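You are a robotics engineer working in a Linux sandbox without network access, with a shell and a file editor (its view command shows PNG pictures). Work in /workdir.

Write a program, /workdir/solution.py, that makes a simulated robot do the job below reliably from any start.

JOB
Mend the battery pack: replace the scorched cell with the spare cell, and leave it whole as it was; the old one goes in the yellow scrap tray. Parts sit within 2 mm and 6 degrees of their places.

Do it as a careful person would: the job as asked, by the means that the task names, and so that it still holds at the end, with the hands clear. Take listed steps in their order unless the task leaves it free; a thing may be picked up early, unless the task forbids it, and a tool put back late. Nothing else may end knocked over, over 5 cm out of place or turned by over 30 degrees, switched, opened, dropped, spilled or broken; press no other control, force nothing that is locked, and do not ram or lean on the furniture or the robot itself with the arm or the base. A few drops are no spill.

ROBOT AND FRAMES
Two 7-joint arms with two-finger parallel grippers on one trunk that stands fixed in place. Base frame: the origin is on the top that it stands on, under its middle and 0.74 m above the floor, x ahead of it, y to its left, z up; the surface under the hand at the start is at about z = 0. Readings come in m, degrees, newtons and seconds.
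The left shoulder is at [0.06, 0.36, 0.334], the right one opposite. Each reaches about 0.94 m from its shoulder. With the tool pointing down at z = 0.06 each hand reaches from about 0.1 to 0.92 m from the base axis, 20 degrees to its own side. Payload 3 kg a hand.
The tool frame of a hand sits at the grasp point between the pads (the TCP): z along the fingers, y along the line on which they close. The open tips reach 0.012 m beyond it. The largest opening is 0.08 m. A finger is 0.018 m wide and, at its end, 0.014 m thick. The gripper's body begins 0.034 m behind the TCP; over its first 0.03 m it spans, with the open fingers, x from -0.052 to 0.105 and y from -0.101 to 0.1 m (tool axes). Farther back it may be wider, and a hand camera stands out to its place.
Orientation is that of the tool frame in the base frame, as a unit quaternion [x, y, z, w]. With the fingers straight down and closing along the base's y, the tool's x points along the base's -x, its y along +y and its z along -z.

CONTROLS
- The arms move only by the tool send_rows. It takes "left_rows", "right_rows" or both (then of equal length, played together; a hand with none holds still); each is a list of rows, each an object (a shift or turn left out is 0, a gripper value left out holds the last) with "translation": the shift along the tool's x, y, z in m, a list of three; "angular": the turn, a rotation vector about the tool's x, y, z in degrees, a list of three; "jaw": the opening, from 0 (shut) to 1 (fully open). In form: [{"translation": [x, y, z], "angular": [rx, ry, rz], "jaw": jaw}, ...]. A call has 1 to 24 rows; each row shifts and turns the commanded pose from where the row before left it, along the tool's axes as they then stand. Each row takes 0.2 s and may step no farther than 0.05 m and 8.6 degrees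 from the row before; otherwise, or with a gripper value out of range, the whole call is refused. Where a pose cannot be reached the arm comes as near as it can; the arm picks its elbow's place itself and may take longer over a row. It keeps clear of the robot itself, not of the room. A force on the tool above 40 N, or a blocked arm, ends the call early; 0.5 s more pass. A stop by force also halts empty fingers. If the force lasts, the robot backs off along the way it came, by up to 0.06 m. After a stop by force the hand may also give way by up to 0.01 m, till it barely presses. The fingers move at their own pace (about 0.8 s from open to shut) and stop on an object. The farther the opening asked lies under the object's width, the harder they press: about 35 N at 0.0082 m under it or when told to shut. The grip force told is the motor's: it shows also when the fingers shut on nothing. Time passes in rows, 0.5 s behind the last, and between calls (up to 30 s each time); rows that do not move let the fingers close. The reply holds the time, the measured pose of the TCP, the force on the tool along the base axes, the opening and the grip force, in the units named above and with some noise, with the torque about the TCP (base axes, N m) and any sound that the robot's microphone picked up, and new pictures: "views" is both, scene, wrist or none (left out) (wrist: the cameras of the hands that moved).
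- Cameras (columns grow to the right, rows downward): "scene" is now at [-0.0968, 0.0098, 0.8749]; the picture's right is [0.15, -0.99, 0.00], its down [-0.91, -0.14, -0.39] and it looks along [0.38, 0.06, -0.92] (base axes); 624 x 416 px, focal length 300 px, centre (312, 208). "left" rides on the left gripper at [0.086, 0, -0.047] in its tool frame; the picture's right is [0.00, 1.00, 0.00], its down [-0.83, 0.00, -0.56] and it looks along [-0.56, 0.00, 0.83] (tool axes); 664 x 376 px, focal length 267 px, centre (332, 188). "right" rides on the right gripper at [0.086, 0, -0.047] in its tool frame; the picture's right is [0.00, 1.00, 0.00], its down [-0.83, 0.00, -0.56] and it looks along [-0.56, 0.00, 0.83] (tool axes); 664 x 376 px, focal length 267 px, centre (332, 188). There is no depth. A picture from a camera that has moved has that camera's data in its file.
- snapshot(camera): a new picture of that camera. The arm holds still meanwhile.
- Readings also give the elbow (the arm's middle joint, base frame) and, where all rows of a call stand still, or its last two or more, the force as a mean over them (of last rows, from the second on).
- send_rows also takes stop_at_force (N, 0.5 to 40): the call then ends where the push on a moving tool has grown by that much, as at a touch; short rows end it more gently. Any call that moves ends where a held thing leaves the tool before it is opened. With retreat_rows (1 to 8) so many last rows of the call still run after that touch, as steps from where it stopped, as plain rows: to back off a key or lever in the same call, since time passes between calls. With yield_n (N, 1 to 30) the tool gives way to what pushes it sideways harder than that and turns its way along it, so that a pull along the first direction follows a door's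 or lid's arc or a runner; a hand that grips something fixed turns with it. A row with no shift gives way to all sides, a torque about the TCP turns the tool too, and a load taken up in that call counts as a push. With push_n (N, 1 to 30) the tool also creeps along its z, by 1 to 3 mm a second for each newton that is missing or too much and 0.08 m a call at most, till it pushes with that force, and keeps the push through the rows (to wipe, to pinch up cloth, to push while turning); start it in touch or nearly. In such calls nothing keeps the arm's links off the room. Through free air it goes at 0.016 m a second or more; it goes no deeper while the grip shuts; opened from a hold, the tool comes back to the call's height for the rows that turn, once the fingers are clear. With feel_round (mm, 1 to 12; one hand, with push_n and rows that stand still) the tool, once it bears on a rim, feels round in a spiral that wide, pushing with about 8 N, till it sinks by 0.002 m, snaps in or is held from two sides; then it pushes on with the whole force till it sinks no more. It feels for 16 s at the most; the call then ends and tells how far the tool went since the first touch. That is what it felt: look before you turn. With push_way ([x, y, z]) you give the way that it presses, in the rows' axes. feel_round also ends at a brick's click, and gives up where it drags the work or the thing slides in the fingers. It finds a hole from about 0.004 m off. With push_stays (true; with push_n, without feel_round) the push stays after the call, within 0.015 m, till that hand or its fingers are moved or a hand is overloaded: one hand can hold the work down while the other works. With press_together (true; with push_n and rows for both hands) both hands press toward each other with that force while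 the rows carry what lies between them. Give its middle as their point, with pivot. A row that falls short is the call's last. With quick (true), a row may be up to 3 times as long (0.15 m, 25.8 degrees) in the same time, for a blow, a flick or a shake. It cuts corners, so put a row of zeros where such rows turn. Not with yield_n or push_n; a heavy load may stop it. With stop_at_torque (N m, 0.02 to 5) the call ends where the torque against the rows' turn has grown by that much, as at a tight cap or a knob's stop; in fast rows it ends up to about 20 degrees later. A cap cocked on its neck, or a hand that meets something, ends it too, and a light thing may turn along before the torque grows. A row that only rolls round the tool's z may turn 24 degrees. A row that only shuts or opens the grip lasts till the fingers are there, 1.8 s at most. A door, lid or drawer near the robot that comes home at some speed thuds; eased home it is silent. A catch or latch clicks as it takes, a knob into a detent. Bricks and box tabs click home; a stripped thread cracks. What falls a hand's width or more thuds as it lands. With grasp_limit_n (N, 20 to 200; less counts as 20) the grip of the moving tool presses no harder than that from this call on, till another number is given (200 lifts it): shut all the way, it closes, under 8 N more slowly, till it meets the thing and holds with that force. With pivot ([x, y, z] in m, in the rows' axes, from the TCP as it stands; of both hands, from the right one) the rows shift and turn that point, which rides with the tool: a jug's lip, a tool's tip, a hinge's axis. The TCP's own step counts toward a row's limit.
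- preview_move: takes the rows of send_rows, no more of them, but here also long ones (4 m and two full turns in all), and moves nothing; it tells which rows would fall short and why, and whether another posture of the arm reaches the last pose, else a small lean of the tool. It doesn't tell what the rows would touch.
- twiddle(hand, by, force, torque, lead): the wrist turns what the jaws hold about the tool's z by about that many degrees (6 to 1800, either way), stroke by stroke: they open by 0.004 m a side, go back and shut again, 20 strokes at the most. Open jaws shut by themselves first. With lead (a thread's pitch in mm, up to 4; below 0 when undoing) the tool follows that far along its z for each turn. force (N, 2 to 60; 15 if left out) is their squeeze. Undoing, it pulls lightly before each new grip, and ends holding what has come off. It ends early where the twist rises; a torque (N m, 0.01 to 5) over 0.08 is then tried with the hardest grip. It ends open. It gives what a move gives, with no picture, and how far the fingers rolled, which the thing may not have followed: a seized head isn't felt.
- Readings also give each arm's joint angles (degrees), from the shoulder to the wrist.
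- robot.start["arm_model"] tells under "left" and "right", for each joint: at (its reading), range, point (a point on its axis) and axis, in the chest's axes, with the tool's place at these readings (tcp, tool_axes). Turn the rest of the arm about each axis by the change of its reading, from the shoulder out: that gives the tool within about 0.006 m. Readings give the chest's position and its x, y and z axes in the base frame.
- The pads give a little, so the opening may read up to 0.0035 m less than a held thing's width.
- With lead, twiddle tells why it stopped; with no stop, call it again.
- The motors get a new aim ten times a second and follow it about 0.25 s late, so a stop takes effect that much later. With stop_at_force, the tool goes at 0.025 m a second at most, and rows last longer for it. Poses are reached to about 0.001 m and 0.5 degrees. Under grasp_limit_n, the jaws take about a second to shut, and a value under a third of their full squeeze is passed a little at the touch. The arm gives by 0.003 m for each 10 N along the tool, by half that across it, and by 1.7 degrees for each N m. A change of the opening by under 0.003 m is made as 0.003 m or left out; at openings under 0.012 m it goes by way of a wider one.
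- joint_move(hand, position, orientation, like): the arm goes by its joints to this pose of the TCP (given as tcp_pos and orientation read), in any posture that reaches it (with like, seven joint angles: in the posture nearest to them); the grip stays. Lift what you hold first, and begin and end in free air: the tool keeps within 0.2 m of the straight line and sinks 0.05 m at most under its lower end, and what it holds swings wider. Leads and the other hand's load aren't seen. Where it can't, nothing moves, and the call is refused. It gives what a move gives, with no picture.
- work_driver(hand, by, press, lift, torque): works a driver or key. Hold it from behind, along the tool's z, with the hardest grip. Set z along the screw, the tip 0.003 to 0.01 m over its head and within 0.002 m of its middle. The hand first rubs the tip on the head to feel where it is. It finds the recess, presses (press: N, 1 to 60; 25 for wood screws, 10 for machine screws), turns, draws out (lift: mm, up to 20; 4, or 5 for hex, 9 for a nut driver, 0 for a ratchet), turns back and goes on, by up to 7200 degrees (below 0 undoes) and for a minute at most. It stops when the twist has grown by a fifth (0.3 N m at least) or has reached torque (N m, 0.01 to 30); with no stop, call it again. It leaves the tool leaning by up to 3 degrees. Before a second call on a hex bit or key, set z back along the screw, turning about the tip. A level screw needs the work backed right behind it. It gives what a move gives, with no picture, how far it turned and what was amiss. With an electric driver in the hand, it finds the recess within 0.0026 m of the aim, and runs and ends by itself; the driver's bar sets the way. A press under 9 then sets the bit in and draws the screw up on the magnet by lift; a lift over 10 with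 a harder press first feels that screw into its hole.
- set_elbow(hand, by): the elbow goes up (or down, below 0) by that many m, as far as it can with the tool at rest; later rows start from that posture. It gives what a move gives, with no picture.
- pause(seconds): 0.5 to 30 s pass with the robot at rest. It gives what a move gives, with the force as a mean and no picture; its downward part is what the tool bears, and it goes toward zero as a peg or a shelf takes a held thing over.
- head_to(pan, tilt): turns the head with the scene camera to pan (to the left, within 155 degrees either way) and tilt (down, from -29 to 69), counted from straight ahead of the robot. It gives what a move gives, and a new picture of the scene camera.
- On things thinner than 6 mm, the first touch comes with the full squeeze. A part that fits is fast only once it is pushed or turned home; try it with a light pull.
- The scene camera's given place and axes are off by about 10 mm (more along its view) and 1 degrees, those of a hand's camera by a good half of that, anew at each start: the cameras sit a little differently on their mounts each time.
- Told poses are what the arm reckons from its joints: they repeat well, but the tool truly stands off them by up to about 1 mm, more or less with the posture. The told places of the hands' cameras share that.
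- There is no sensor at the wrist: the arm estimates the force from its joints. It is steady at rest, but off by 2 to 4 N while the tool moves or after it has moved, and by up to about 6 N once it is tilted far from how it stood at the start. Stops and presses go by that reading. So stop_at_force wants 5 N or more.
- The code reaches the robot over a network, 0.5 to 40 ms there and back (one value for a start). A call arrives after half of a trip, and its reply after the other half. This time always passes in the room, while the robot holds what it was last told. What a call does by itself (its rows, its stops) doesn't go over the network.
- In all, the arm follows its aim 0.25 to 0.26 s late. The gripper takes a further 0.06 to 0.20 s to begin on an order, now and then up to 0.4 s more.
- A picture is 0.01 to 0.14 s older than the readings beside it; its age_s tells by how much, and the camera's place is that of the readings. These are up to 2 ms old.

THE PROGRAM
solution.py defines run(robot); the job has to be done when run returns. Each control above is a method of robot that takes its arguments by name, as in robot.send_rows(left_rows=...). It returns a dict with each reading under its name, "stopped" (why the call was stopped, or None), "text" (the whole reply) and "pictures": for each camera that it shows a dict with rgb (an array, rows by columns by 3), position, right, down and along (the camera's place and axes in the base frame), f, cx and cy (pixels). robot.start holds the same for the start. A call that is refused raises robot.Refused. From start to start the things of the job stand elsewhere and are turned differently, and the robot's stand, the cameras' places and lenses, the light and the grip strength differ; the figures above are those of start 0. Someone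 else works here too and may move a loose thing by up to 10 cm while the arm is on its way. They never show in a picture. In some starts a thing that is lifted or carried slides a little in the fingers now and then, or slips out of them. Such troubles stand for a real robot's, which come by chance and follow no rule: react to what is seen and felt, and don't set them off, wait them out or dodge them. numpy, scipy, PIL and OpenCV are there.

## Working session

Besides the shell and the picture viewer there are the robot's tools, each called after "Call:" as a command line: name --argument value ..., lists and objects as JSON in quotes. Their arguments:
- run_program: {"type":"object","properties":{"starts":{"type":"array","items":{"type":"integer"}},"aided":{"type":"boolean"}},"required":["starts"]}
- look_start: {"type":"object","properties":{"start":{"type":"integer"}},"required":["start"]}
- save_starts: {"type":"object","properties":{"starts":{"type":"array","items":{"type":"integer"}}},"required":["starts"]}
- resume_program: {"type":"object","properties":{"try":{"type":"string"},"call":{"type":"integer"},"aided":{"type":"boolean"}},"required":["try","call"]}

Start 0 reads:
time_s: 0.0
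left_tcp_pos: [0.6065, 0.2621, 0.2861]
left_orientation: [-0.001, 1.0, 0.0, 0.0]
left_force: [0.0, 0.0, 0.0]
left_ft_torque: [0.0, 0.0, 0.0]
left_width: 0.08
left_grasp_force: 0.0
left_joint angles: [6.5, 4.1, 3.8, 120.6, -0.3, 55.3, 10.5]
left_elbow: [0.1631, 0.3429, 0.6431]
right_tcp_pos: [0.5804, -0.2995, 0.2558]
right_orientation: [-0.001, 1.0, 0.0, 0.0]
right_force: [0.0, 0.0, 0.0]
right_ft_torque: [0.0, 0.0, 0.0]
right_width: 0.08
right_grasp_force: 0.0
right_joint angles: [4.8, 1.2, 1.9, 129.0, -0.1, 49.7, 6.6]
right_elbow: [0.1489, -0.35, 0.6479]
chest position: [-0.0003, 0.0001, 0.3341]
chest axes: [[1.0, 0.0004, 0.0], [-0.0004, 1.0, 0.0], [0.0, 0.0, 1.0]]
head pan, tilt: [8.8, 67.1]
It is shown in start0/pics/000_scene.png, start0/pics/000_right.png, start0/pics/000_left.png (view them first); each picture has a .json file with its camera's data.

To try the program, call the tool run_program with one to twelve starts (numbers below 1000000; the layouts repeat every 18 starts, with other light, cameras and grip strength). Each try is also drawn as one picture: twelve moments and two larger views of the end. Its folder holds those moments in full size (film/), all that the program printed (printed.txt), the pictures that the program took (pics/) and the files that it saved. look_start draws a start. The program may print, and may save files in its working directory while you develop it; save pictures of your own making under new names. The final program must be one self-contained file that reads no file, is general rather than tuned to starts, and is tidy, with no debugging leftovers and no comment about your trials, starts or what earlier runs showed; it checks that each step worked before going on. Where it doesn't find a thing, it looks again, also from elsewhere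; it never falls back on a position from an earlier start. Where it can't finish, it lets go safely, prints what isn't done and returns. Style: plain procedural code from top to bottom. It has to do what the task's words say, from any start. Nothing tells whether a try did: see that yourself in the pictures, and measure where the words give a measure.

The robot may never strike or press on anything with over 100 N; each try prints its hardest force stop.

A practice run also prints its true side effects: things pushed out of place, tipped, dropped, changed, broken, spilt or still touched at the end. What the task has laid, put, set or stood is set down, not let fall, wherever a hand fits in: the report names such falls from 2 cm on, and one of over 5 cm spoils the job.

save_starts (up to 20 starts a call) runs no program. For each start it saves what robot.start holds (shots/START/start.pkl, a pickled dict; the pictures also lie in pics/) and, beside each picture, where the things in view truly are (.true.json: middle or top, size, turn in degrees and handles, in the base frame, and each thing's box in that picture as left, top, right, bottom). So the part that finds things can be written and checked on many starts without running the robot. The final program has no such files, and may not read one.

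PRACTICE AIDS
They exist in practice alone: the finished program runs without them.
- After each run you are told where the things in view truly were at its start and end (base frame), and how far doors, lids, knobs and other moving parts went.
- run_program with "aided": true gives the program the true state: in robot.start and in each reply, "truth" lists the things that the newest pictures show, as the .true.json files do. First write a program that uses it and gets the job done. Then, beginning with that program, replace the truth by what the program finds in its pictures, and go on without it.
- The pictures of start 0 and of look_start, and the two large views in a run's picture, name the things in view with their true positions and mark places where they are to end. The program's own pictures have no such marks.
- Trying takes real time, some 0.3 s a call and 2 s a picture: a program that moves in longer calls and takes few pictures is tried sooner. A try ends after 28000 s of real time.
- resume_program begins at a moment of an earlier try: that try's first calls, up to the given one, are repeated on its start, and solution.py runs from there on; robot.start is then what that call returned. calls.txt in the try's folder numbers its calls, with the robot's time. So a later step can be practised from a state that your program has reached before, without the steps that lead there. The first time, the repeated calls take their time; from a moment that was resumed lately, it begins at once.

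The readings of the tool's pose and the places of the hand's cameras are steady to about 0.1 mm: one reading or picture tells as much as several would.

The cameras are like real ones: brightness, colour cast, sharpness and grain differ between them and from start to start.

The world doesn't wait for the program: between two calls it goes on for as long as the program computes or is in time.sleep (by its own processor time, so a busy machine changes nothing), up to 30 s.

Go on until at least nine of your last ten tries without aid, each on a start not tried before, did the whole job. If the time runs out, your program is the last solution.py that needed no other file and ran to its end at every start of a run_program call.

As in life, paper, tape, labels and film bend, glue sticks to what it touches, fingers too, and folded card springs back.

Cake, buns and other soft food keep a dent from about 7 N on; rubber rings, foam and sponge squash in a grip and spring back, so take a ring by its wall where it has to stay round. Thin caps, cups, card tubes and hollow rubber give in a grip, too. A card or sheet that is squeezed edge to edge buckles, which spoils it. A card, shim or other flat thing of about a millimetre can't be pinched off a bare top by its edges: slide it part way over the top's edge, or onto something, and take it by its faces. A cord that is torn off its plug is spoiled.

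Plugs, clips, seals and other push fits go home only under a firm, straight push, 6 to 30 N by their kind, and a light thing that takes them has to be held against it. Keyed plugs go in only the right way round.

```bash
cd /workdir; ls -laR . | head -50; cat start0/pics/*.json
```

```text
.:
total 16
drwxr-xr-x  4 agent agent 4096 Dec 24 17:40 .
drwxr-xr-x 22 root  root  4096 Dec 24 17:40 ..
drwxr-xr-x  2 agent agent 4096 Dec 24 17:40 pics
drwxr-xr-x  3 agent agent 4096 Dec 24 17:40 start0

./pics:
total 8
drwxr-xr-x 2 agent agent 4096 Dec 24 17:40 .
drwxr-xr-x 4 agent agent 4096 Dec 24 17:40 ..

./start0:
total 12
drwxr-xr-x 3 agent agent 4096 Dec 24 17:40 .
drwxr-xr-x 4 agent agent 4096 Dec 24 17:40 ..
drwxr-xr-x 2 agent agent 4096 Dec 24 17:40 pics

./start0/pics:
total 904
drwxr-xr-x 2 agent agent   4096 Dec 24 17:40 .
drwxr-xr-x 3 agent agent   4096 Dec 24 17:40 ..
-rw-r--r-- 1 agent agent    194 Jan  1  1970 000_left.json
-rw-r--r-- 1 agent agent 275961 Jan  1  1970 000_left.png
-rw-r--r-- 1 agent agent    196 Jan  1  1970 000_right.json
-rw-r--r-- 1 agent agent 271604 Jan  1  1970 000_right.png
-rw-r--r-- 1 agent agent    197 Jan  1  1970 000_scene.json
-rw-r--r-- 1 agent agent 349505 Jan  1  1970 000_scene.png
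{"position": [0.5204, 0.2623, 0.3336], "right": [-0.0028, 1.0, 0.001], "down": [0.8262, 0.0018, 0.5634], "along": [0.5634, 0.0023, -0.8262], "f": 267.2, "cx": 332.0, "cy": 188.0, "age_s": 0.043}{"position": [0.4942, -0.2984, 0.3028], "right": [-0.0024, 1.0, 0.0006], "down": [0.8263, 0.0016, 0.5632], "along": [0.5632, 0.0018, -0.8263], "f": 267.2, "cx": 332.0, "cy": 188.0, "age_s": 0.029}{"position": [-0.0968, 0.0098, 0.8749], "right": [0.1541, -0.9881, 0.0], "down": [-0.9101, -0.1419, -0.3892], "along": [0.3846, 0.06, -0.9211], "f": 300.0, "cx": 312.0, "cy": 208.0, "age_s": 0.035}
```

View /workdir/start0/pics/000_scene.png

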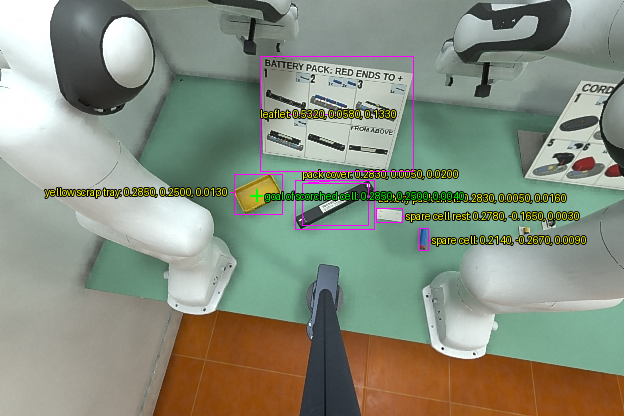

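View /workdir/start0/pics/000_right.png

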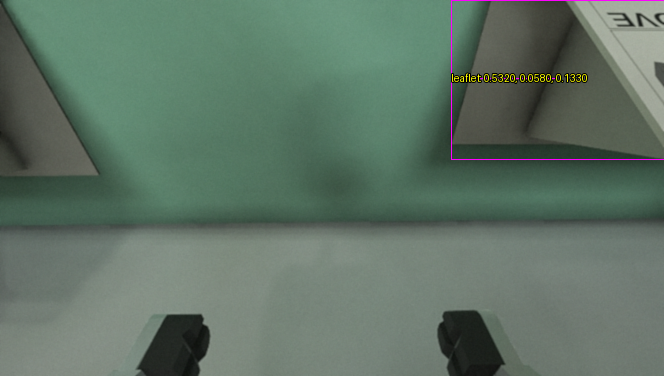

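View /workdir/start0/pics/000_left.png

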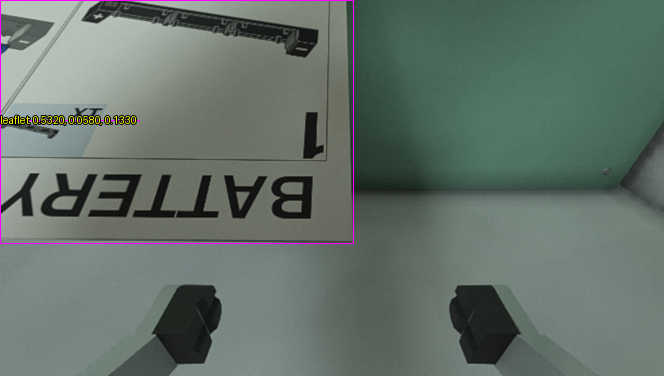

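Call:
save_starts --starts '[0,1,2,3,4,5,6,7,8,9,10,11,12,13,14,15,16,17]'

```text
shots/0: start.pkl, pics/000_scene.true.json, pics/000_right.true.json, pics/000_left.true.json
shots/1: start.pkl, pics/000_scene.true.json, pics/000_right.true.json, pics/000_left.true.json
shots/2: start.pkl, pics/000_scene.true.json, pics/000_right.true.json, pics/000_left.true.json
shots/3: start.pkl, pics/000_scene.true.json, pics/000_right.true.json, pics/000_left.true.json
shots/4: start.pkl, pics/000_scene.true.json, pics/000_right.true.json, pics/000_left.true.json
shots/5: start.pkl, pics/000_scene.true.json, pics/000_right.true.json, pics/000_left.true.json
shots/6: start.pkl, pics/000_scene.true.json, pics/000_right.true.json, pics/000_left.true.json
shots/7: start.pkl, pics/000_scene.true.json, pics/000_right.true.json, pics/000_left.true.json
shots/8: start.pkl, pics/000_scene.true.json, pics/000_right.true.json, pics/000_left.true.json
shots/9: start.pkl, pics/000_scene.true.json, pics/000_right.true.json, pics/000_left.true.json
shots/10: start.pkl, pics/000_scene.true.json, pics/000_right.true.json, pics/000_left.true.json
shots/11: start.pkl, pics/000_scene.true.json, pics/000_right.true.json, pics/000_left.true.json
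shots/12: start.pkl, pics/000_scene.true.json, pics/000_right.true.json, pics/000_left.true.json
shots/13: start.pkl, pics/000_scene.true.json, pics/000_right.true.json, pics/000_left.true.json
shots/14: start.pkl, pics/000_scene.true.json, pics/000_right.true.json, pics/000_left.true.json
shots/15: start.pkl, pics/000_scene.true.json, pics/000_right.true.json, pics/000_left.true.json
shots/16: start.pkl, pics/000_scene.true.json, pics/000_right.true.json, pics/000_left.true.json
shots/17: start.pkl, pics/000_scene.true.json, pics/000_right.true.json, pics/000_left.true.json
```

```bash
cd /workdir; ls -R shots | head -40; cat shots/0/pics/*scene.true.json; nproc; free -g; python3 -c "import cv2, scipy, numpy; print(cv2.__version__, scipy.__version__, numpy.__version__)"; pip list 2>/dev/null
```

```text
shots:
0
1
10
11
12
13
14
15
16
17
2
3
4
5
6
7
8
9

shots/0:
pics
start.pkl

shots/0/pics:
000_left.json
000_left.png
000_left.true.json
000_right.json
000_right.png
000_right.true.json
000_scene.json
000_scene.png
000_scene.true.json

shots/1:
pics
start.pkl

shots/1/pics:
{"time_s": 0.0, "things": [{"name": "battery pack shell", "centre": [0.283, 0.005, 0.016], "size": [0.26, 0.034, 0.031], "yaw": -53.0, "tilt": 0, "foot_top_z": [0.0, 0.031], "box": [295, 180, 374, 229]}, {"name": "spare cell", "centre": [0.214, -0.267, 0.009], "size": [0.064, 0.018, 0.018], "yaw": 174.0, "tilt": 0, "foot_top_z": [0.0, 0.018], "box": [419, 228, 428, 250]}, {"name": "pack cover", "centre": [0.283, 0.005, 0.02], "size": [0.215, 0.034, 0.023], "yaw": -53.0, "tilt": 0, "foot_top_z": [0.008, 0.031], "box": [302, 183, 368, 225]}, {"name": "scrap", "top": [0.285, 0.25, 0.004], "size": [0.124, 0.079], "yaw": -52.0}, {"name": "leaflet", "centre": [0.532, 0.058, 0.133], "size": [0.42, 0.193, 0.265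], "yaw": -91.0, "tilt": 0, "foot_top_z": [0.0, 0.265], "box": [260, 56, 413, 171]}, {"name": "spare cell rest", "centre": [0.278, -0.165, 0.003], "size": [0.076, 0.036, 0.007], "yaw": -90.0, "tilt": 0, "foot_top_z": [0.0, 0.007], "box": [376, 208, 402, 222]}, {"name": "yellow scrap tray", "centre": [0.285, 0.25, 0.013], "size": [0.13, 0.085, 0.025], "yaw": -52.0, "tilt": 0, "foot_top_z": [0.0, 0.025], "box": [234, 174, 282, 214]}]}2
               total        used        free      shared  buff/cache   available
Mem:               3           0           3           0           0           3
Swap:              0           0           0
4.12.0 1.16.1 2.3.5
```

```bash
cd /workdir; cat > montage.py <<'E'
import sys
from PIL import Image
def montage(files, out, cols=2, scale=1.0):
    ims=[Image.open(f).convert('RGB') for f in files]
    w=max(i.width for i in ims); h=max(i.height for i in ims)
    w=int(w*scale);h=int(h*scale)
    rows=(len(ims)+cols-1)//cols
    M=Image.new('RGB',(w*cols,h*rows))
    for k,i in enumerate(ims):
        M.paste(i.resize((int(i.width*scale),int(i.height*scale)),Image.LANCZOS),((k%cols)*w,(k//cols)*h))
    M.save(out)
if __name__=='__main__':
    montage(sys.argv[4:],sys.argv[1],int(sys.argv[2]),float(sys.argv[3]))
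E
mkdir -p v; python3 montage.py v/a.png 3 1 $(for i in 0 1 2 3 4 5 6 7 8; do echo shots/$i/pics/000_scene.png; done); python3 montage.py v/b.png 3 1 $(for i in 9 10 11 12 13 14 15 16 17; do echo shots/$i/pics/000_scene.png; done)
python3 - <<'E'
import json,pickle
for i in range(18):
    t=json.load(open(f'shots/{i}/pics/000_scene.true.json'))
    s=pickle.load(open(f'shots/{i}/start.pkl','rb'))
    print(i, s['left_tcp_pos'], s['right_tcp_pos'], s['pictures']['scene']['position'], s.get('chest position'))
    for x in t['things']:
        print('   ',x['name'],x.get('centre',x.get('top')),x['size'],x['yaw'],x.get('tilt'))
s=pickle.load(open(f'shots/0/start.pkl','rb'))
for k,v in s.items():
    if k!='pictures': print(k,v)
E
```

```text
0 [0.6065, 0.2621, 0.2861] [0.5804, -0.2995, 0.2558] [-0.0968  0.0098  0.8749] [-0.0003, 0.0001, 0.3341]
    battery pack shell [0.283, 0.005, 0.016] [0.26, 0.034, 0.031] -53.0 0
    spare cell [0.214, -0.267, 0.009] [0.064, 0.018, 0.018] 174.0 0
    pack cover [0.283, 0.005, 0.02] [0.215, 0.034, 0.023] -53.0 0
    scrap [0.285, 0.25, 0.004] [0.124, 0.079] -52.0 None
    leaflet [0.532, 0.058, 0.133] [0.42, 0.193, 0.265] -91.0 0
    spare cell rest [0.278, -0.165, 0.003] [0.076, 0.036, 0.007] -90.0 0
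    yellow scrap tray [0.285, 0.25, 0.013] [0.13, 0.085, 0.025] -52.0 0
1 [0.6234, 0.1563, 0.2647] [0.56, -0.3578, 0.3193] [ 0.0039 -0.0464  1.0034] [0.0001, -0.0, 0.334]
    battery pack shell [0.266, -0.022, 0.016] [0.26, 0.034, 0.031] -131.0 0
    spare cell [0.227, -0.298, 0.009] [0.064, 0.018, 0.018] -157.0 0
    pack cover [0.266, -0.022, 0.02] [0.215, 0.034, 0.023] -131.0 0
    scrap [0.223, 0.217, 0.004] [0.124, 0.079] -106.0 None
    leaflet [0.51, -0.051, 0.133] [0.42, 0.193, 0.265] -95.0 0
    spare cell rest [0.278, -0.215, 0.003] [0.076, 0.036, 0.007] -90.0 0
2 [0.4556, 0.4936, 0.3381] [0.551, 0.0149, 0.3005] [-0.0028  0.0386  0.9673] [-0.0001, -0.0001, 0.3338]
    battery pack shell [0.246, 0.094, 0.016] [0.26, 0.034, 0.031] -128.0 0
    spare cell [0.228, -0.081, 0.009] [0.064, 0.018, 0.018] -92.0 0
    pack cover [0.246, 0.094, 0.02] [0.215, 0.034, 0.023] -128.0 0
    scrap [0.238, 0.299, 0.004] [0.124, 0.079] -78.0 None
    leaflet [0.516, 0.156, 0.133] [0.42, 0.193, 0.265] -80.0 0
    spare cell rest [0.278, -0.115, 0.003] [0.076, 0.036, 0.007] -90.0 0
    yellow scrap tray [0.238, 0.299, 0.013] [0.13, 0.085, 0.025] -78.0 0
3 [0.4078, 0.4039, 0.2648] [0.5165, -0.0316, 0.2925] [0.1337 0.2255 0.9694] [0.0, 0.0, 0.334]
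    battery pack shell [0.18, 0.144, 0.016] [0.26, 0.034, 0.031] -82.0 0
    spare cell [0.197, -0.076, 0.009] [0.064, 0.018, 0.018] 177.0 0
    pack cover [0.18, 0.144, 0.02] [0.215, 0.034, 0.023] -82.0 0
    scrap [0.346, 0.118, 0.004] [0.124, 0.079] -163.0 None
    leaflet [0.586, 0.096, 0.133] [0.42, 0.193, 0.265] -104.0 0
    yellow scrap tray [0.346, 0.118, 0.013] [0.13, 0.085, 0.025] -163.0 0
    spare cell rest [0.278, -0.115, 0.003] [0.076, 0.036, 0.007] -90.0 0
4 [0.3631, 0.4111, 0.2674] [0.5378, -0.022, 0.2698] [0.0082 0.1142 0.9794] [0.0001, 0.0001, 0.3339]
    battery pack shell [0.278, 0.081, 0.016] [0.26, 0.034, 0.031] -96.0 0
    spare cell [0.165, -0.091, 0.009] [0.064, 0.018, 0.018] 15.0 0
    pack cover [0.278, 0.081, 0.02] [0.215, 0.034, 0.023] -96.0 0
    scrap [0.209, 0.307, 0.004] [0.124, 0.079] -97.0 None
    leaflet [0.514, 0.077, 0.133] [0.42, 0.193, 0.265] -93.0 0
    yellow scrap tray [0.209, 0.307, 0.013] [0.13, 0.085, 0.025] -97.0 0
    spare cell rest [0.278, -0.115, 0.003] [0.076, 0.036, 0.007] -90.0 0
5 [0.5206, 0.2224, 0.2871] [0.663, -0.2, 0.3131] [-0.0329 -0.0863  1.0257] [-0.0001, -0.0, 0.334]
    battery pack shell [0.197, 0.001, 0.016] [0.26, 0.034, 0.031] -111.0 0
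    spare cell [0.162, -0.201, 0.009] [0.064, 0.018, 0.018] -158.0 0
    pack cover [0.197, 0.001, 0.02] [0.215, 0.034, 0.023] -111.0 0
    scrap [0.314, 0.262, 0.004] [0.124, 0.079] -92.0 None
    leaflet [0.587, -0.042, 0.133] [0.42, 0.193, 0.265] -78.0 0
    yellow scrap tray [0.314, 0.262, 0.013] [0.13, 0.085, 0.025] -92.0 0
6 [0.5525, 0.1548, 0.3089] [0.4771, -0.3024, 0.2934] [ 0.0042 -0.0031  0.9644] [0.0001, 0.0001, 0.334]
    battery pack shell [0.284, -0.033, 0.016] [0.26, 0.034, 0.031] -123.0 0
    spare cell [0.218, -0.346, 0.009] [0.064, 0.018, 0.018] -172.0 137
    pack cover [0.284, -0.033, 0.02] [0.215, 0.034, 0.023] -123.0 0
    scrap [0.349, 0.178, 0.004] [0.124, 0.079] -90.0 None
    leaflet [0.583, -0.075, 0.133] [0.42, 0.193, 0.265] -87.0 0
    yellow scrap tray [0.349, 0.178, 0.013] [0.13, 0.085, 0.025] -90.0 0
    spare cell rest [0.191, -0.236, 0.003] [0.076, 0.036, 0.007] -72.0 0
7 [0.5357, 0.312, 0.3376] [0.5197, -0.1109, 0.3368] [0.0924 0.0837 0.9986] [-0.0001, -0.0001, 0.3338]
    battery pack shell [0.356, 0.074, 0.016] [0.26, 0.034, 0.031] -100.0 0
    spare cell [0.358, -0.133, 0.009] [0.064, 0.018, 0.018] -23.0 0
    pack cover [0.356, 0.074, 0.02] [0.215, 0.034, 0.023] -100.0 0
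    scrap [0.234, 0.138, 0.004] [0.124, 0.079] -119.0 None
    leaflet [0.573, -0.062, 0.133] [0.42, 0.193, 0.265] -100.0 0
    spare cell rest [0.278, -0.215, 0.003] [0.076, 0.036, 0.007] -90.0 0
8 [0.4775, 0.4705, 0.2727] [0.6942, -0.0669, 0.257] [0.0478 0.0842 1.046 ] [-0.0, -0.0001, 0.334]
    battery pack shell [0.292, 0.027, 0.016] [0.26, 0.034, 0.031] -93.0 0
    spare cell [0.142, 0.034, 0.009] [0.064, 0.018, 0.018] 176.0 0
    pack cover [0.292, 0.027, 0.02] [0.215, 0.034, 0.023] -93.0 0
    scrap [0.386, 0.305, 0.004] [0.124, 0.079] -52.0 None
    leaflet [0.582, -0.013, 0.133] [0.42, 0.193, 0.265] -92.0 0
    yellow scrap tray [0.386, 0.305, 0.013] [0.13, 0.085, 0.025] -52.0 0
9 [0.499, 0.4505, 0.3135] [0.5192, -0.035, 0.2895] [0.     0.1776 0.9916] [-0.0, 0.0001, 0.3341]
    battery pack shell [0.343, 0.071, 0.016] [0.26, 0.034, 0.031] -102.0 0
    spare cell [0.195, -0.075, 0.009] [0.064, 0.018, 0.018] 122.0 0
    pack cover [0.343, 0.071, 0.02] [0.215, 0.034, 0.023] -102.0 0
    scrap [0.287, 0.31, 0.004] [0.124, 0.079] -87.0 None
    leaflet [0.522, 0.1, 0.133] [0.42, 0.193, 0.265] -94.0 0
    spare cell rest [0.278, -0.165, 0.003] [0.076, 0.036, 0.007] -90.0 0
    yellow scrap tray [0.287, 0.31, 0.013] [0.13, 0.085, 0.025] -87.0 0
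10 [0.5577, 0.3939, 0.2977] [0.5295, -0.1161, 0.349] [-0.0542 -0.0091  0.9988] [-0.0003, 0.0001, 0.334]
    battery pack shell [0.144, 0.029, 0.016] [0.26, 0.034, 0.031] -108.0 0
    spare cell [0.301, 0.091, 0.009] [0.064, 0.018, 0.018] -134.0 0
    pack cover [0.144, 0.029, 0.02] [0.215, 0.034, 0.023] -108.0 0
    scrap [0.311, -0.064, 0.004] [0.124, 0.079] -77.0 None
    leaflet [0.518, 0.101, 0.133] [0.42, 0.193, 0.265] -90.0 0
    yellow scrap tray [0.311, -0.064, 0.013] [0.13, 0.085, 0.025] -77.0 0
    spare cell rest [0.278, -0.215, 0.003] [0.076, 0.036, 0.007] -90.0 0
11 [0.4626, 0.3937, 0.3175] [0.5251, -0.0124, 0.2665] [-0.1238 -0.2634  0.7682] [0.0001, -0.0001, 0.3342]
    battery pack shell [0.171, 0.087, 0.016] [0.26, 0.034, 0.031] -115.0 0
    spare cell [0.291, -0.034, 0.009] [0.064, 0.018, 0.018] 119.0 0
    pack cover [0.171, 0.087, 0.02] [0.215, 0.034, 0.023] -115.0 0
    scrap [0.316, 0.196, 0.004] [0.124, 0.079] -95.0 None
    leaflet [0.602, 0.145, 0.133] [0.42, 0.193, 0.265] -85.0 0
    spare cell rest [0.278, -0.115, 0.003] [0.076, 0.036, 0.007] -90.0 0
    yellow scrap tray [0.316, 0.196, 0.013] [0.13, 0.085, 0.025] -95.0 0
12 [0.4932, 0.4557, 0.2508] [0.5541, -0.0909, 0.3333] [-0.0119  0.1532  1.0076] [0.0002, 0.0, 0.3341]
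    battery pack shell [0.277, 0.078, 0.016] [0.26, 0.034, 0.031] -113.0 0
    spare cell [0.207, -0.212, 0.009] [0.064, 0.018, 0.018] -153.0 0
    pack cover [0.277, 0.078, 0.02] [0.215, 0.034, 0.023] -113.0 0
    scrap [0.312, 0.337, 0.004] [0.124, 0.079] -73.0 None
    leaflet [0.515, 0.217, 0.133] [0.42, 0.193, 0.265] -94.0 0
    yellow scrap tray [0.312, 0.337, 0.013] [0.13, 0.085, 0.025] -73.0 0
    spare cell rest [0.278, -0.115, 0.003] [0.076, 0.036, 0.007] -90.0 0
13 [0.5088, 0.4389, 0.27] [0.6051, -0.1077, 0.2546] [0.0885 0.0793 1.0302] [-0.0001, 0.0001, 0.3341]
    battery pack shell [0.201, 0.1, 0.016] [0.26, 0.034, 0.031] -102.0 0
    spare cell [0.181, -0.101, 0.009] [0.064, 0.018, 0.018] 155.0 0
    pack cover [0.201, 0.1, 0.02] [0.215, 0.034, 0.023] -102.0 0
    scrap [0.382, 0.089, 0.004] [0.124, 0.079] 146.0 None
    leaflet [0.616, 0.066, 0.133] [0.42, 0.193, 0.265] -92.0 0
    yellow scrap tray [0.382, 0.089, 0.013] [0.13, 0.085, 0.025] 146.0 0
    spare cell rest [0.278, -0.115, 0.003] [0.076, 0.036, 0.007] -90.0 0
14 [0.4231, 0.521, 0.3471] [0.555, 0.0666, 0.3457] [0.0032 0.0409 0.9544] [-0.0, 0.0, 0.3341]
    battery pack shell [0.177, 0.094, 0.016] [0.26, 0.034, 0.031] -94.0 0
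    spare cell [0.312, 0.16, 0.009] [0.064, 0.018, 0.018] 164.0 0
    pack cover [0.177, 0.094, 0.02] [0.215, 0.034, 0.023] -94.0 0
    scrap [0.231, 0.347, 0.004] [0.124, 0.079] -85.0 None
    leaflet [0.522, 0.143, 0.133] [0.42, 0.193, 0.265] -74.0 0
    yellow scrap tray [0.231, 0.347, 0.013] [0.13, 0.085, 0.025] -85.0 0
15 [0.5104, 0.2538, 0.3189] [0.5071, -0.1628, 0.3407] [0.0313 0.2357 0.9539] [0.0, 0.0001, 0.334]
    battery pack shell [0.339, -0.033, 0.016] [0.26, 0.034, 0.031] -101.0 0
    spare cell [0.228, -0.008, 0.009] [0.064, 0.018, 0.018] 113.0 0
    pack cover [0.339, -0.033, 0.02] [0.215, 0.034, 0.023] -101.0 0
    scrap [0.193, 0.176, 0.004] [0.124, 0.079] -85.0 None
    leaflet [0.514, -0.013, 0.133] [0.42, 0.193, 0.265] -90.0 0
    spare cell rest [0.228, -0.115, 0.003] [0.076, 0.036, 0.007] -90.0 0
16 [0.6079, 0.327, 0.2688] [0.5559, -0.2266, 0.3455] [-0.098   0.0073  0.8738] [0.0001, 0.0001, 0.3339]
    battery pack shell [0.295, -0.022, 0.016] [0.26, 0.034, 0.031] -109.0 0
    spare cell [0.157, -0.13, 0.009] [0.064, 0.018, 0.018] -138.0 0
    pack cover [0.295, -0.022, 0.02] [0.215, 0.034, 0.023] -109.0 0
    scrap [0.173, 0.261, 0.004] [0.124, 0.079] -76.0 None
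    leaflet [0.518, 0.083, 0.133] [0.42, 0.193, 0.265] -94.0 0
17 [0.5166, 0.2719, 0.3276] [0.5147, -0.1347, 0.2634] [-0.0384  0.0401  0.9726] [-0.0, -0.0001, 0.3342]
    battery pack shell [0.308, 0.037, 0.016] [0.26, 0.034, 0.031] -155.0 0
    spare cell [0.198, -0.192, 0.009] [0.064, 0.018, 0.018] -163.0 0
    pack cover [0.308, 0.037, 0.02] [0.215, 0.034, 0.023] -155.0 0
    scrap [0.34, 0.252, 0.004] [0.124, 0.079] -69.0 None
    leaflet [0.582, 0.15, 0.133] [0.42, 0.193, 0.265] -82.0 0
    spare cell rest [0.278, -0.115, 0.003] [0.076, 0.036, 0.007] -90.0 0
    yellow scrap tray [0.34, 0.252, 0.013] [0.13, 0.085, 0.025] -69.0 0
stopped None
text time_s: 0.0
left_tcp_pos: [0.6065, 0.2621, 0.2861]
left_orientation: [-0.001, 1.0, 0.0, 0.0]
left_force: [0.0, 0.0, 0.0]
left_ft_torque: [0.0, 0.0, 0.0]
left_width: 0.08
left_grasp_force: 0.0
left_joint angles: [6.5, 4.1, 3.8, 120.6, -0.3, 55.3, 10.5]
left_elbow: [0.1631, 0.3429, 0.6431]
right_tcp_pos: [0.5804, -0.2995, 0.2558]
right_orientation: [-0.001, 1.0, 0.0, 0.0]
right_force: [0.0, 0.0, 0.0]
right_ft_torque: [0.0, 0.0, 0.0]
right_width: 0.08
right_grasp_force: 0.0
right_joint angles: [4.8, 1.2, 1.9, 129.0, -0.1, 49.7, 6.6]
right_elbow: [0.1489, -0.35, 0.6479]
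chest position: [-0.0003, 0.0001, 0.3341]
chest axes: [[1.0, 0.0004, 0.0], [-0.0004, 1.0, 0.0], [0.0, 0.0, 1.0]]
head pan, tilt: [8.8, 67.1]
time_s 0.0
left_tcp_pos [0.6065, 0.2621, 0.2861]
left_orientation [-0.001, 1.0, 0.0, 0.0]
left_force [0.0, 0.0, 0.0]
left_ft_torque [0.0, 0.0, 0.0]
left_width 0.08
left_grasp_force 0.0
left_joint angles [6.5, 4.1, 3.8, 120.6, -0.3, 55.3, 10.5]
left_elbow [0.1631, 0.3429, 0.6431]
right_tcp_pos [0.5804, -0.2995, 0.2558]
right_orientation [-0.001, 1.0, 0.0, 0.0]
right_force [0.0, 0.0, 0.0]
right_ft_torque [0.0, 0.0, 0.0]
right_width 0.08
right_grasp_force 0.0
right_joint angles [4.8, 1.2, 1.9, 129.0, -0.1, 49.7, 6.6]
right_elbow [0.1489, -0.35, 0.6479]
chest position [-0.0003, 0.0001, 0.3341]
chest axes [[1.0, 0.0004, 0.0], [-0.0004, 1.0, 0.0], [0.0, 0.0, 1.0]]
head pan, tilt [8.8, 67.1]
arm_model {'left': {'at': [6.47, 4.06, 3.78, 120.6, -0.34, 55.32, 10.49], 'range': [[-164.0, 164.0], [-99.0, 99.0], [-164.0, 164.0], [6.0, 174.0], [-164.0, 164.0], [-33.0, 179.0], [-209.0, 119.0]], 'point': [[0.06, 0.36, 0.0], [0.06, 0.36, 0.0], [0.0822, 0.3575, 0.3152], [0.1632, 0.3428, 0.3094], [0.5201, 0.2776, 0.159], [0.5201, 0.2776, 0.159], [0.6067, 0.2617, 0.052]], 'axis': [[0.0, 0.0, -1.0], [0.1127, 0.9936, 0.0], [-0.0703, 0.008, -0.9975], [0.1778, 0.9841, -0.0047], [-0.8091, 0.1489, 0.5685], [0.1812, 0.9835, 0.0003], [-0.0006, -0.0002, 1.0]], 'slides': [False, False, False, False, False, False, False], 'tcp': [0.6067, 0.2617, -0.048], 'tool_axes': [[-1.0, -0.0009, -0.0006], [-0.0009, 1.0, 0.0002], [0.0006, 0.0002, -1.0]]}, 'right': {'at': [4.76, 1.24, 1.86, 129.02, -0.06, 49.73, 6.62], 'range': [[-164.0, 164.0], [-99.0, 99.0], [-164.0, 164.0], [6.0, 174.0], [-164.0, 164.0], [-33.0, 179.0], [-209.0, 119.0]], 'point': [[0.06, -0.36, 0.0], [0.06,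 -0.36, 0.0], [0.0668, -0.3594, 0.316], [0.1488, -0.3499, 0.3142], [0.4928, -0.3099, 0.1289], [0.4928, -0.3099, 0.1289], [0.5802, -0.2997, 0.0219]], 'axis': [[0.0, 0.0, 1.0], [-0.083, 0.9966, 0.0], [0.0217, 0.0018, 0.9998], [-0.1153, 0.9933, 0.0007], [0.7579, 0.0884, -0.6464], [-0.1159, 0.9933, 0.0], [0.0, 0.0, -1.0]], 'slides': [False, False, False, False, False, False, False], 'tcp': [0.5802, -0.2997, -0.0781], 'tool_axes': [[-1.0, -0.0006, 0.0], [-0.0006, 1.0, 0.0], [0.0, 0.0, -1.0]]}}
```

View /workdir/v/a.png

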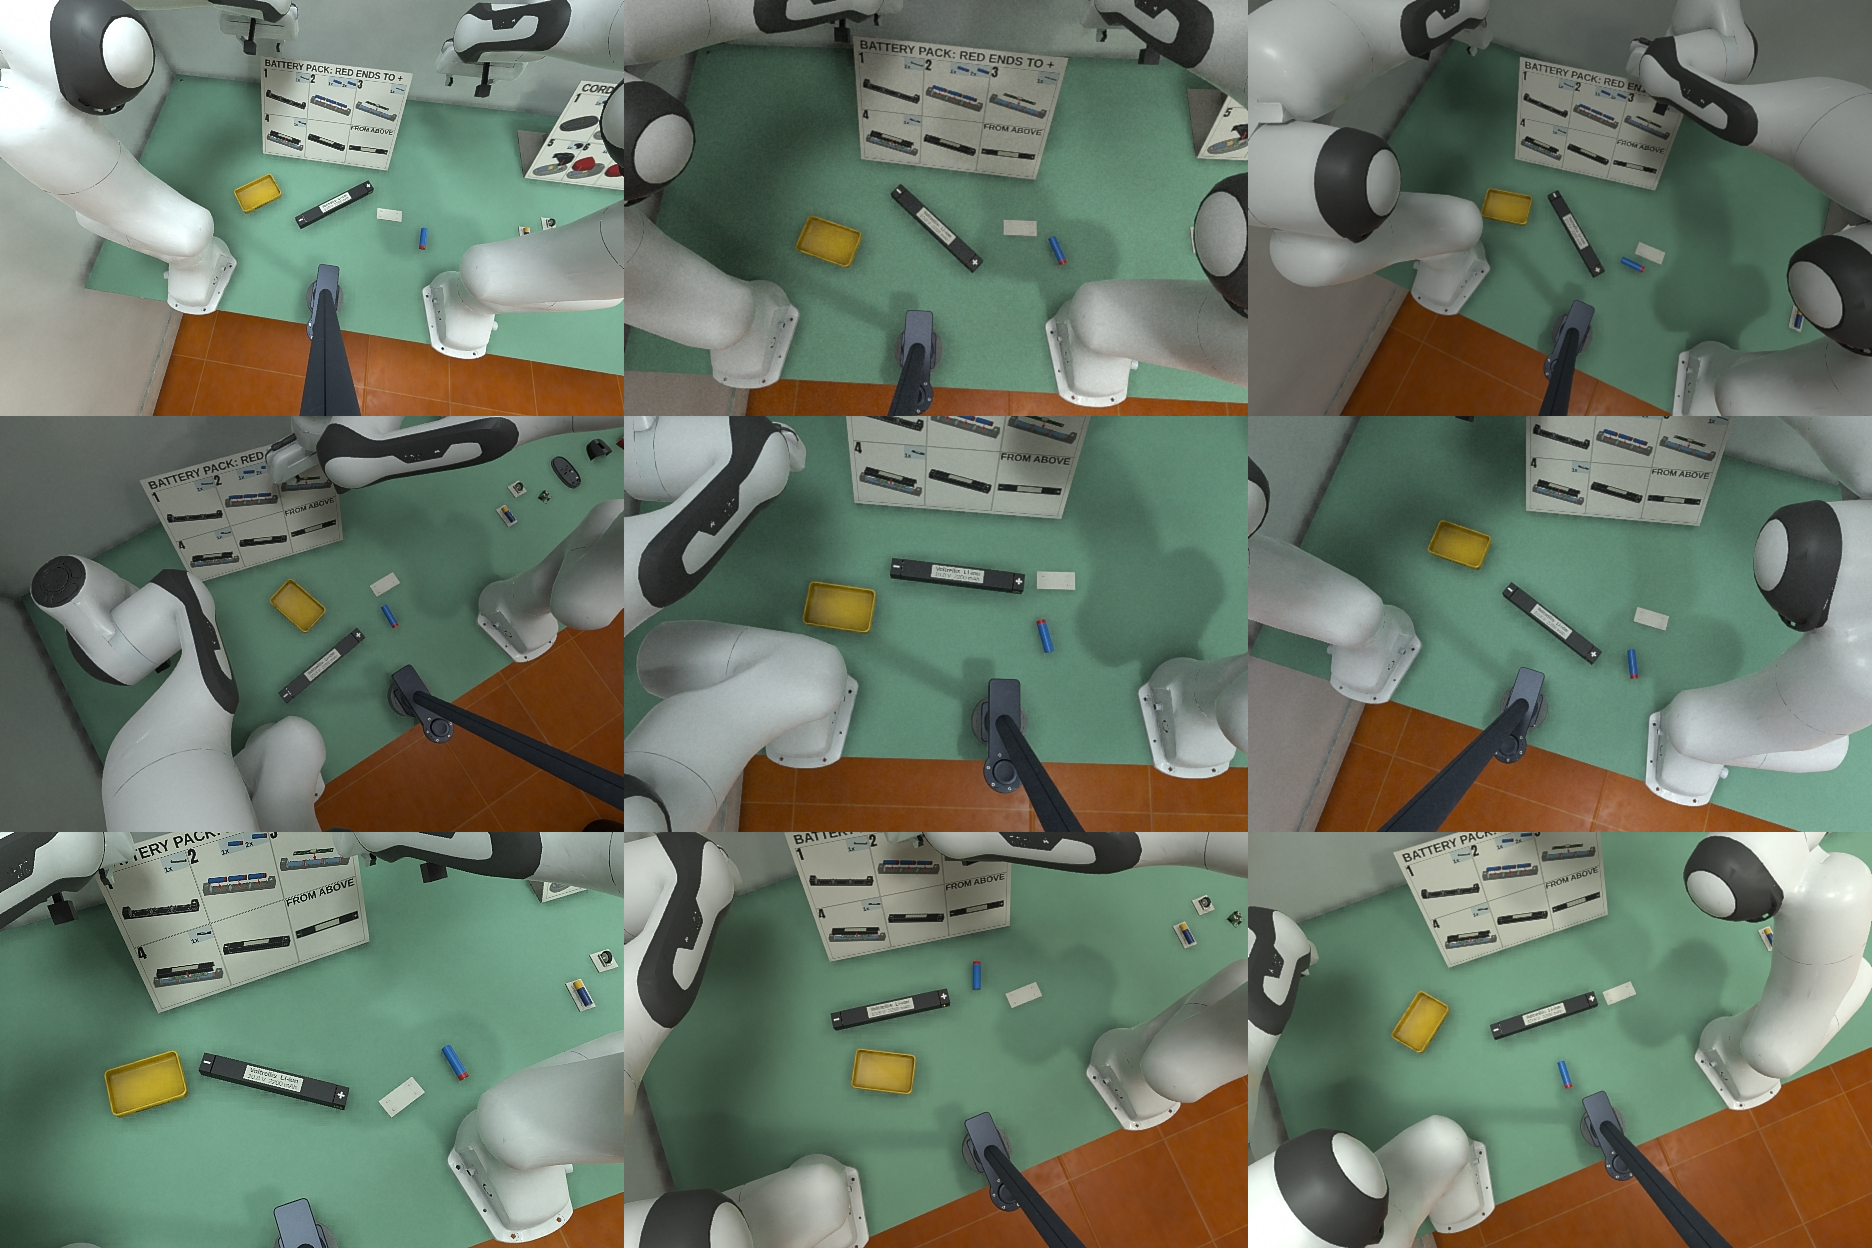

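View /workdir/v/b.png

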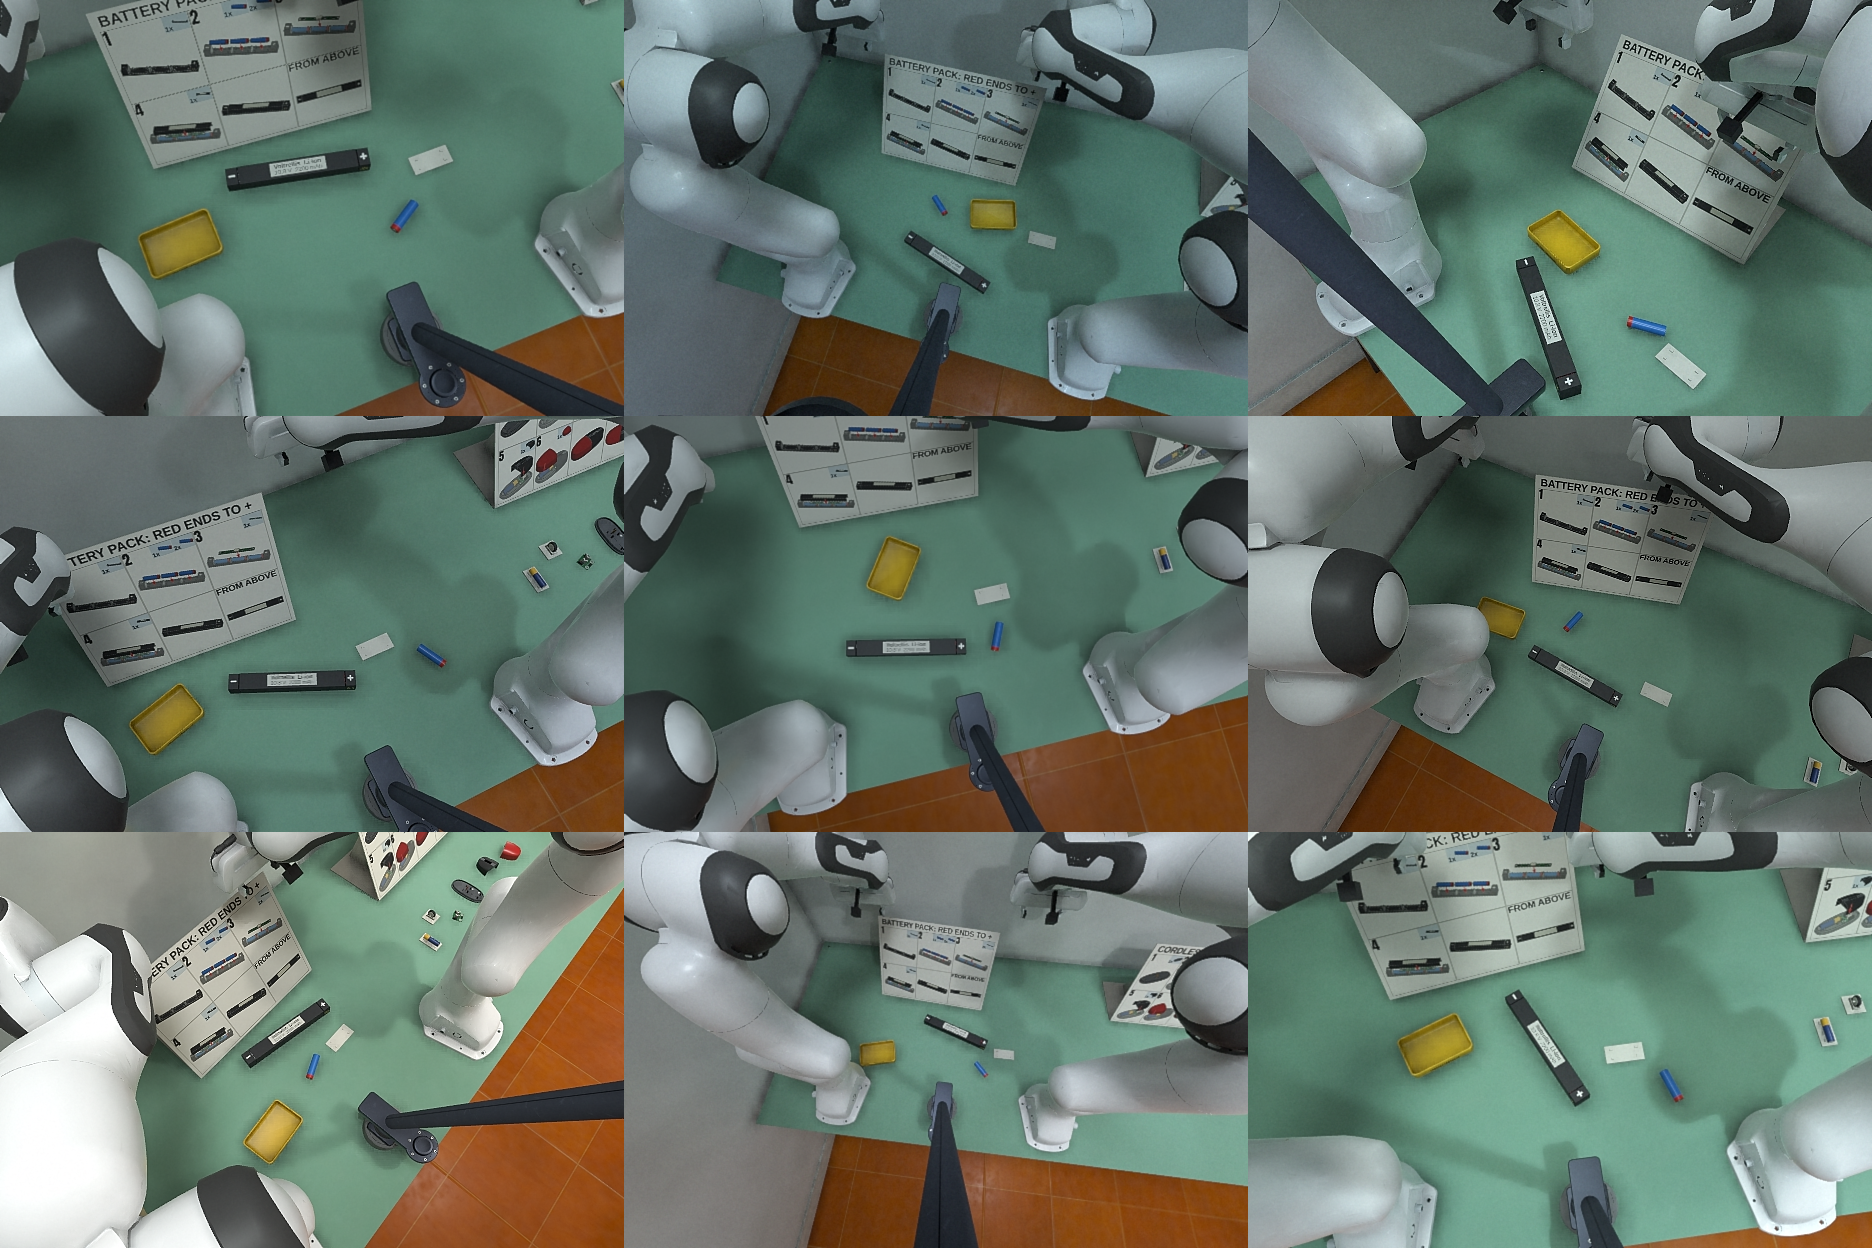

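```bash
cd /workdir; cat > base.py <<'E'
import numpy as np
from scipy.spatial.transform import Rotation as Rot

class S: pass
def pose(r,h):
    return np.array(r[h+'_tcp_pos'],float), Rot.from_quat(r[h+'_orientation']).as_matrix()
def down(yaw, pitch=0.0, roll=0.0):
    # yaw: heading of the direction that the camera looks to (tool -x). pitch>0 leans the fingers toward that heading
    R0=np.diag([-1.,1,-1])
    return Rot.from_euler('z',yaw,degrees=True).as_matrix()@Rot.from_euler('y',-pitch,degrees=True).as_matrix()@Rot.from_euler('x',roll,degrees=True).as_matrix()@R0
def rows_to(p0,R0,p1,R1,step=0.04,ang=8.0,jaw=None):
    rv=Rot.from_matrix(R0.T@R1).as_rotvec()
    n=int(max(1,np.ceil(np.linalg.norm(p1-p0)/step),np.ceil(np.degrees(np.linalg.norm(rv))/ang)))
    rows=[]
    for i in range(n):
        Ri=R0@Rot.from_rotvec(rv*i/n).as_matrix()
        row={'translation':(Ri.T@(p1-p0)/n).tolist(),'angular':np.degrees(rv/n).tolist()}
        if jaw is not None: row['jaw']=jaw
        rows.append(row)
    return rows
def send(robot,h,rows,**kw):
    for i in range(0,len(rows),24):
        S.r=robot.send_rows(**{h+'_rows':rows[i:i+24]},**kw)
        if S.r['stopped']: print('STOP',S.r['stopped']); break
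    return S.r
def move(robot,h,p,R=None,step=0.04,ang=8.0,jaw=None,**kw):
    p0,R0=pose(S.r,h)
    if R is None: R=R0
    p=np.array(p,float)
    r=send(robot,h,rows_to(p0,R0,p,R,step,ang,jaw),**kw)
    p1,R1=pose(r,h)
    print(h,'to',np.round(p,4),'err mm',np.round((p1-p)*1000,1),'deg',round(np.degrees(Rot.from_matrix(R.T@R1).magnitude()),2),'F',r[h+'_force'],'w',r[h+'_width'],'t',r['time_s'])
    return r
def grip(robot,h,w,n=1,**kw):
    r=send(robot,h,[{'jaw':w/0.08}]*n,**kw)
    print(h,'grip',w,'->',r[h+'_width'],r[h+'_grasp_force'],'F',r[h+'_force'],'t',r['time_s'])
    return r
CAM=np.array([0.086,0,-0.047]); ALONG=np.array([-0.5633,0,0.8262])
def view_pose(target,yaw,elev,dist):
    # camera looks at target, heading yaw, elev degrees below the horizontal
    R=down(yaw,55.7-elev)
    c=np.array(target)-dist*R@ALONG
    return c-R@CAM,R
def truth(r):
    return {t['name']:t for t in (r['truth']['things'] if isinstance(r['truth'],dict) else r['truth'])}
E
cat > main.py <<'E'
def run(robot):
    S.r=robot.start
    print(robot.start['truth'])
    print([m for m in dir(robot) if not m.startswith('_')])
    h='right'
    p,R=pose(S.r,h)
    move(robot,h,[0.45,-0.3,0.36],down(0))
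    for y in (0.058-0.1,0.058+0.02,0.058+0.12):
        p,R=view_pose([0.52,y,0.13],0,50,0.30)
        move(robot,h,p,R)
        robot.snapshot(camera=h)
    c=np.array([0.283,0.005,0.02]); a=-53
    u=np.array([np.cos(np.radians(a)),np.sin(np.radians(a)),0])
    p,R=view_pose(c,a+90,56,0.24); move(robot,h,p,R); r=robot.snapshot(camera=h); print(r['text']); print(r['truth'])
    p,R=view_pose(c,a+90,80,0.22); move(robot,h,p,R); robot.snapshot(camera=h)
    for s in (0.09,0,-0.09):
        p,R=view_pose(c+u*s,a+90,50,0.14); move(robot,h,p,R); robot.snapshot(camera=h)
    p,R=view_pose(c+u*0.09,a+90,35,0.16); move(robot,h,p,R); robot.snapshot(camera=h)
    p,R=view_pose(c,a+90,35,0.16); move(robot,h,p,R); robot.snapshot(camera=h)
E
cat base.py main.py > solution.py
```

```text
(no output)
```

Call:
run_program --starts '[0]' --aided true

```text
start 0: the program ran to its end; ended at 17 s after 21 calls; force stops 0; side effects: none; picture: runs/002_start0/film.png
truly, at the start (base frame, m): battery pack shell middle [0.283, 0.005, 0.016], turned -53.0 degrees; spare cell middle [0.214, -0.267, 0.009], turned 174.0 degrees; pack cover middle [0.283, 0.005, 0.02], turned -53.0 degrees; scrap top [0.285, 0.25, 0.004], turned -52.0 degrees; leaflet middle [0.532, 0.058, 0.133], turned -91.0 degrees; spare cell rest middle [0.278, -0.165, 0.003], turned -90.0 degrees; yellow scrap tray middle [0.285, 0.25, 0.013], turned -52.0 degrees
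truly, at the end (base frame, m): battery pack shell middle [0.283, 0.005, 0.016], turned -53.0 degrees; spare cell middle [0.214, -0.267, 0.009], turned 174.0 degrees; pack cover middle [0.283, 0.005, 0.02], turned -53.0 degrees; scrap top [0.285, 0.25, 0.004], turned -52.0 degrees; spare cell rest middle [0.278, -0.165, 0.003], turned -90.0 degrees; leaflet middle [0.532, 0.058, 0.133], turned -91.0 degrees; yellow scrap tray middle [0.285, 0.25, 0.013], turned -52.0 degrees
2.0}, {'name': 'leaflet', 'centre': [0.532, 0.058, 0.133], 'size': [0.42, 0.193, 0.265], 'yaw': -91.0, 'tilt': 0, 'foot_top_z': [0.0, 0.265]}, {'name': 'spare cell rest', 'centre': [0.278, -0.165, 0.003], 'size': [0.076, 0.036, 0.007], 'yaw': -90.0, 'tilt': 0, 'foot_top_z': [0.0, 0.007]}, {'name': 'yellow scrap tray', 'centre': [0.285, 0.25, 0.013], 'size': [0.13, 0.085, 0.025], 'yaw': -52.0, 'tilt': 0, 'foot_top_z': [0.0, 0.025]}]
['Refused', 'start']
right to [ 0.45 -0.3   0.36] err mm [-1.   0.4  0. ] deg 0.23 F [0.8, -0.7, 0.4] w 0.08 t 1.6
right to [ 0.4175 -0.042   0.3216] err mm [ 1.1  0.1 -0.3] deg 0.46 F [-0.1, 0.7, -2.2] w 0.08 t 3.6
right to [0.4175 0.078  0.3216] err mm [-0.5  0.   0.4] deg 0.23 F [0.5, 0.7, -1.9] w 0.08 t 4.8
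right to [0.4175 0.178  0.3216] err mm [  0.8 -31.    0.5] deg 0.14 F [1.9, 1.5, -0.3] w 0.08 t 6.0
right to [ 0.2443 -0.0241  0.1715] err mm [-0.5  0.5 -0.5] deg 0.22 F [0.7, -0.4, 0.5] w 0.08 t 8.3
taken
[{'name': 'battery pack shell', 'centre': [0.283, 0.005, 0.016], 'size': [0.26, 0.034, 0.031], 'yaw': -53.0, 'tilt': 0, 'foot_top_z': [0.0, 0.031]}, {'name': 'spare cell', 'centre': [0.214, -0.267, 0.009], 'size': [0.064, 0.018, 0.018], 'yaw': 174.0, 'tilt': 0, 'foot_top_z': [0.0, 0.018]}, {'name': 'pack cover', 'centre': [0.283, 0.005, 0.02], 'size': [0.215, 0.034, 0.023], 'yaw': -53.0, 'tilt': 0, 'foot_top_z': [0.008, 0.031]}, {'name': 'scrap', 'top': [0.285, 0.25, 0.004], 'size': [0.124, 0.079], 'yaw': -52.0}, {'name': 'spare cell rest', 'centre': [0.278, -0.165, 0.003], 'size': [0.076, 0.036, 0.007], 'yaw': -90.0, 'tilt': 0, 'foot_top_z': [0.0, 0.007]}, {'name': 'leaflet', 'centre': [0.532, 0.058, 0.133], 'size': [0.42, 0.193, 0.265], 'yaw': -91.0, 'tilt': 0, 'foot_top_z': [0.0, 0.265]}, {'name': 'yellow scrap tray', 'centre': [0.285, 0.25, 0.013], 'size': [0.13, 0.085, 0.025], 'yaw': -52.0, 'tilt': 0, 'foot_top_z': [0.0, 0.025]}]
right to [0.2997 0.0176 0.1584] err mm [ 0.   0.1 -0.1] deg 0.12 F [1.7, 1.5, -0.2] w 0.08 t 9.7
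right to [ 0.3374 -0.0667  0.089 ] err mm [-0.5  1.   0.1] deg 0.32 F [-0.4, 1.0, -1.7] w 0.08 t 11.1
right to [0.2832 0.0052 0.089 ] err mm [ 0.4 -0.9  0.2] deg 0.41 F [0.7, 0.5, -2.1] w 0.08 t 12.2
right to [0.2291 0.077  0.089 ] err mm [-0.8  0.1  0.5] deg 0.32 F [-0.1, 0.0, -1.3] w 0.08 t 13.4
right to [ 0.31   -0.0873  0.0982] err mm [1.7 1.  0.1] deg 0.3 F [0.7, 1.3, -0.6] w 0.08 t 15.4
right to [ 0.2559 -0.0154  0.0982] err mm [-0.8 -1.3 -0.9] deg 0.39 F [-0.1, -1.0, -2.1] w 0.08 t 16.6
```

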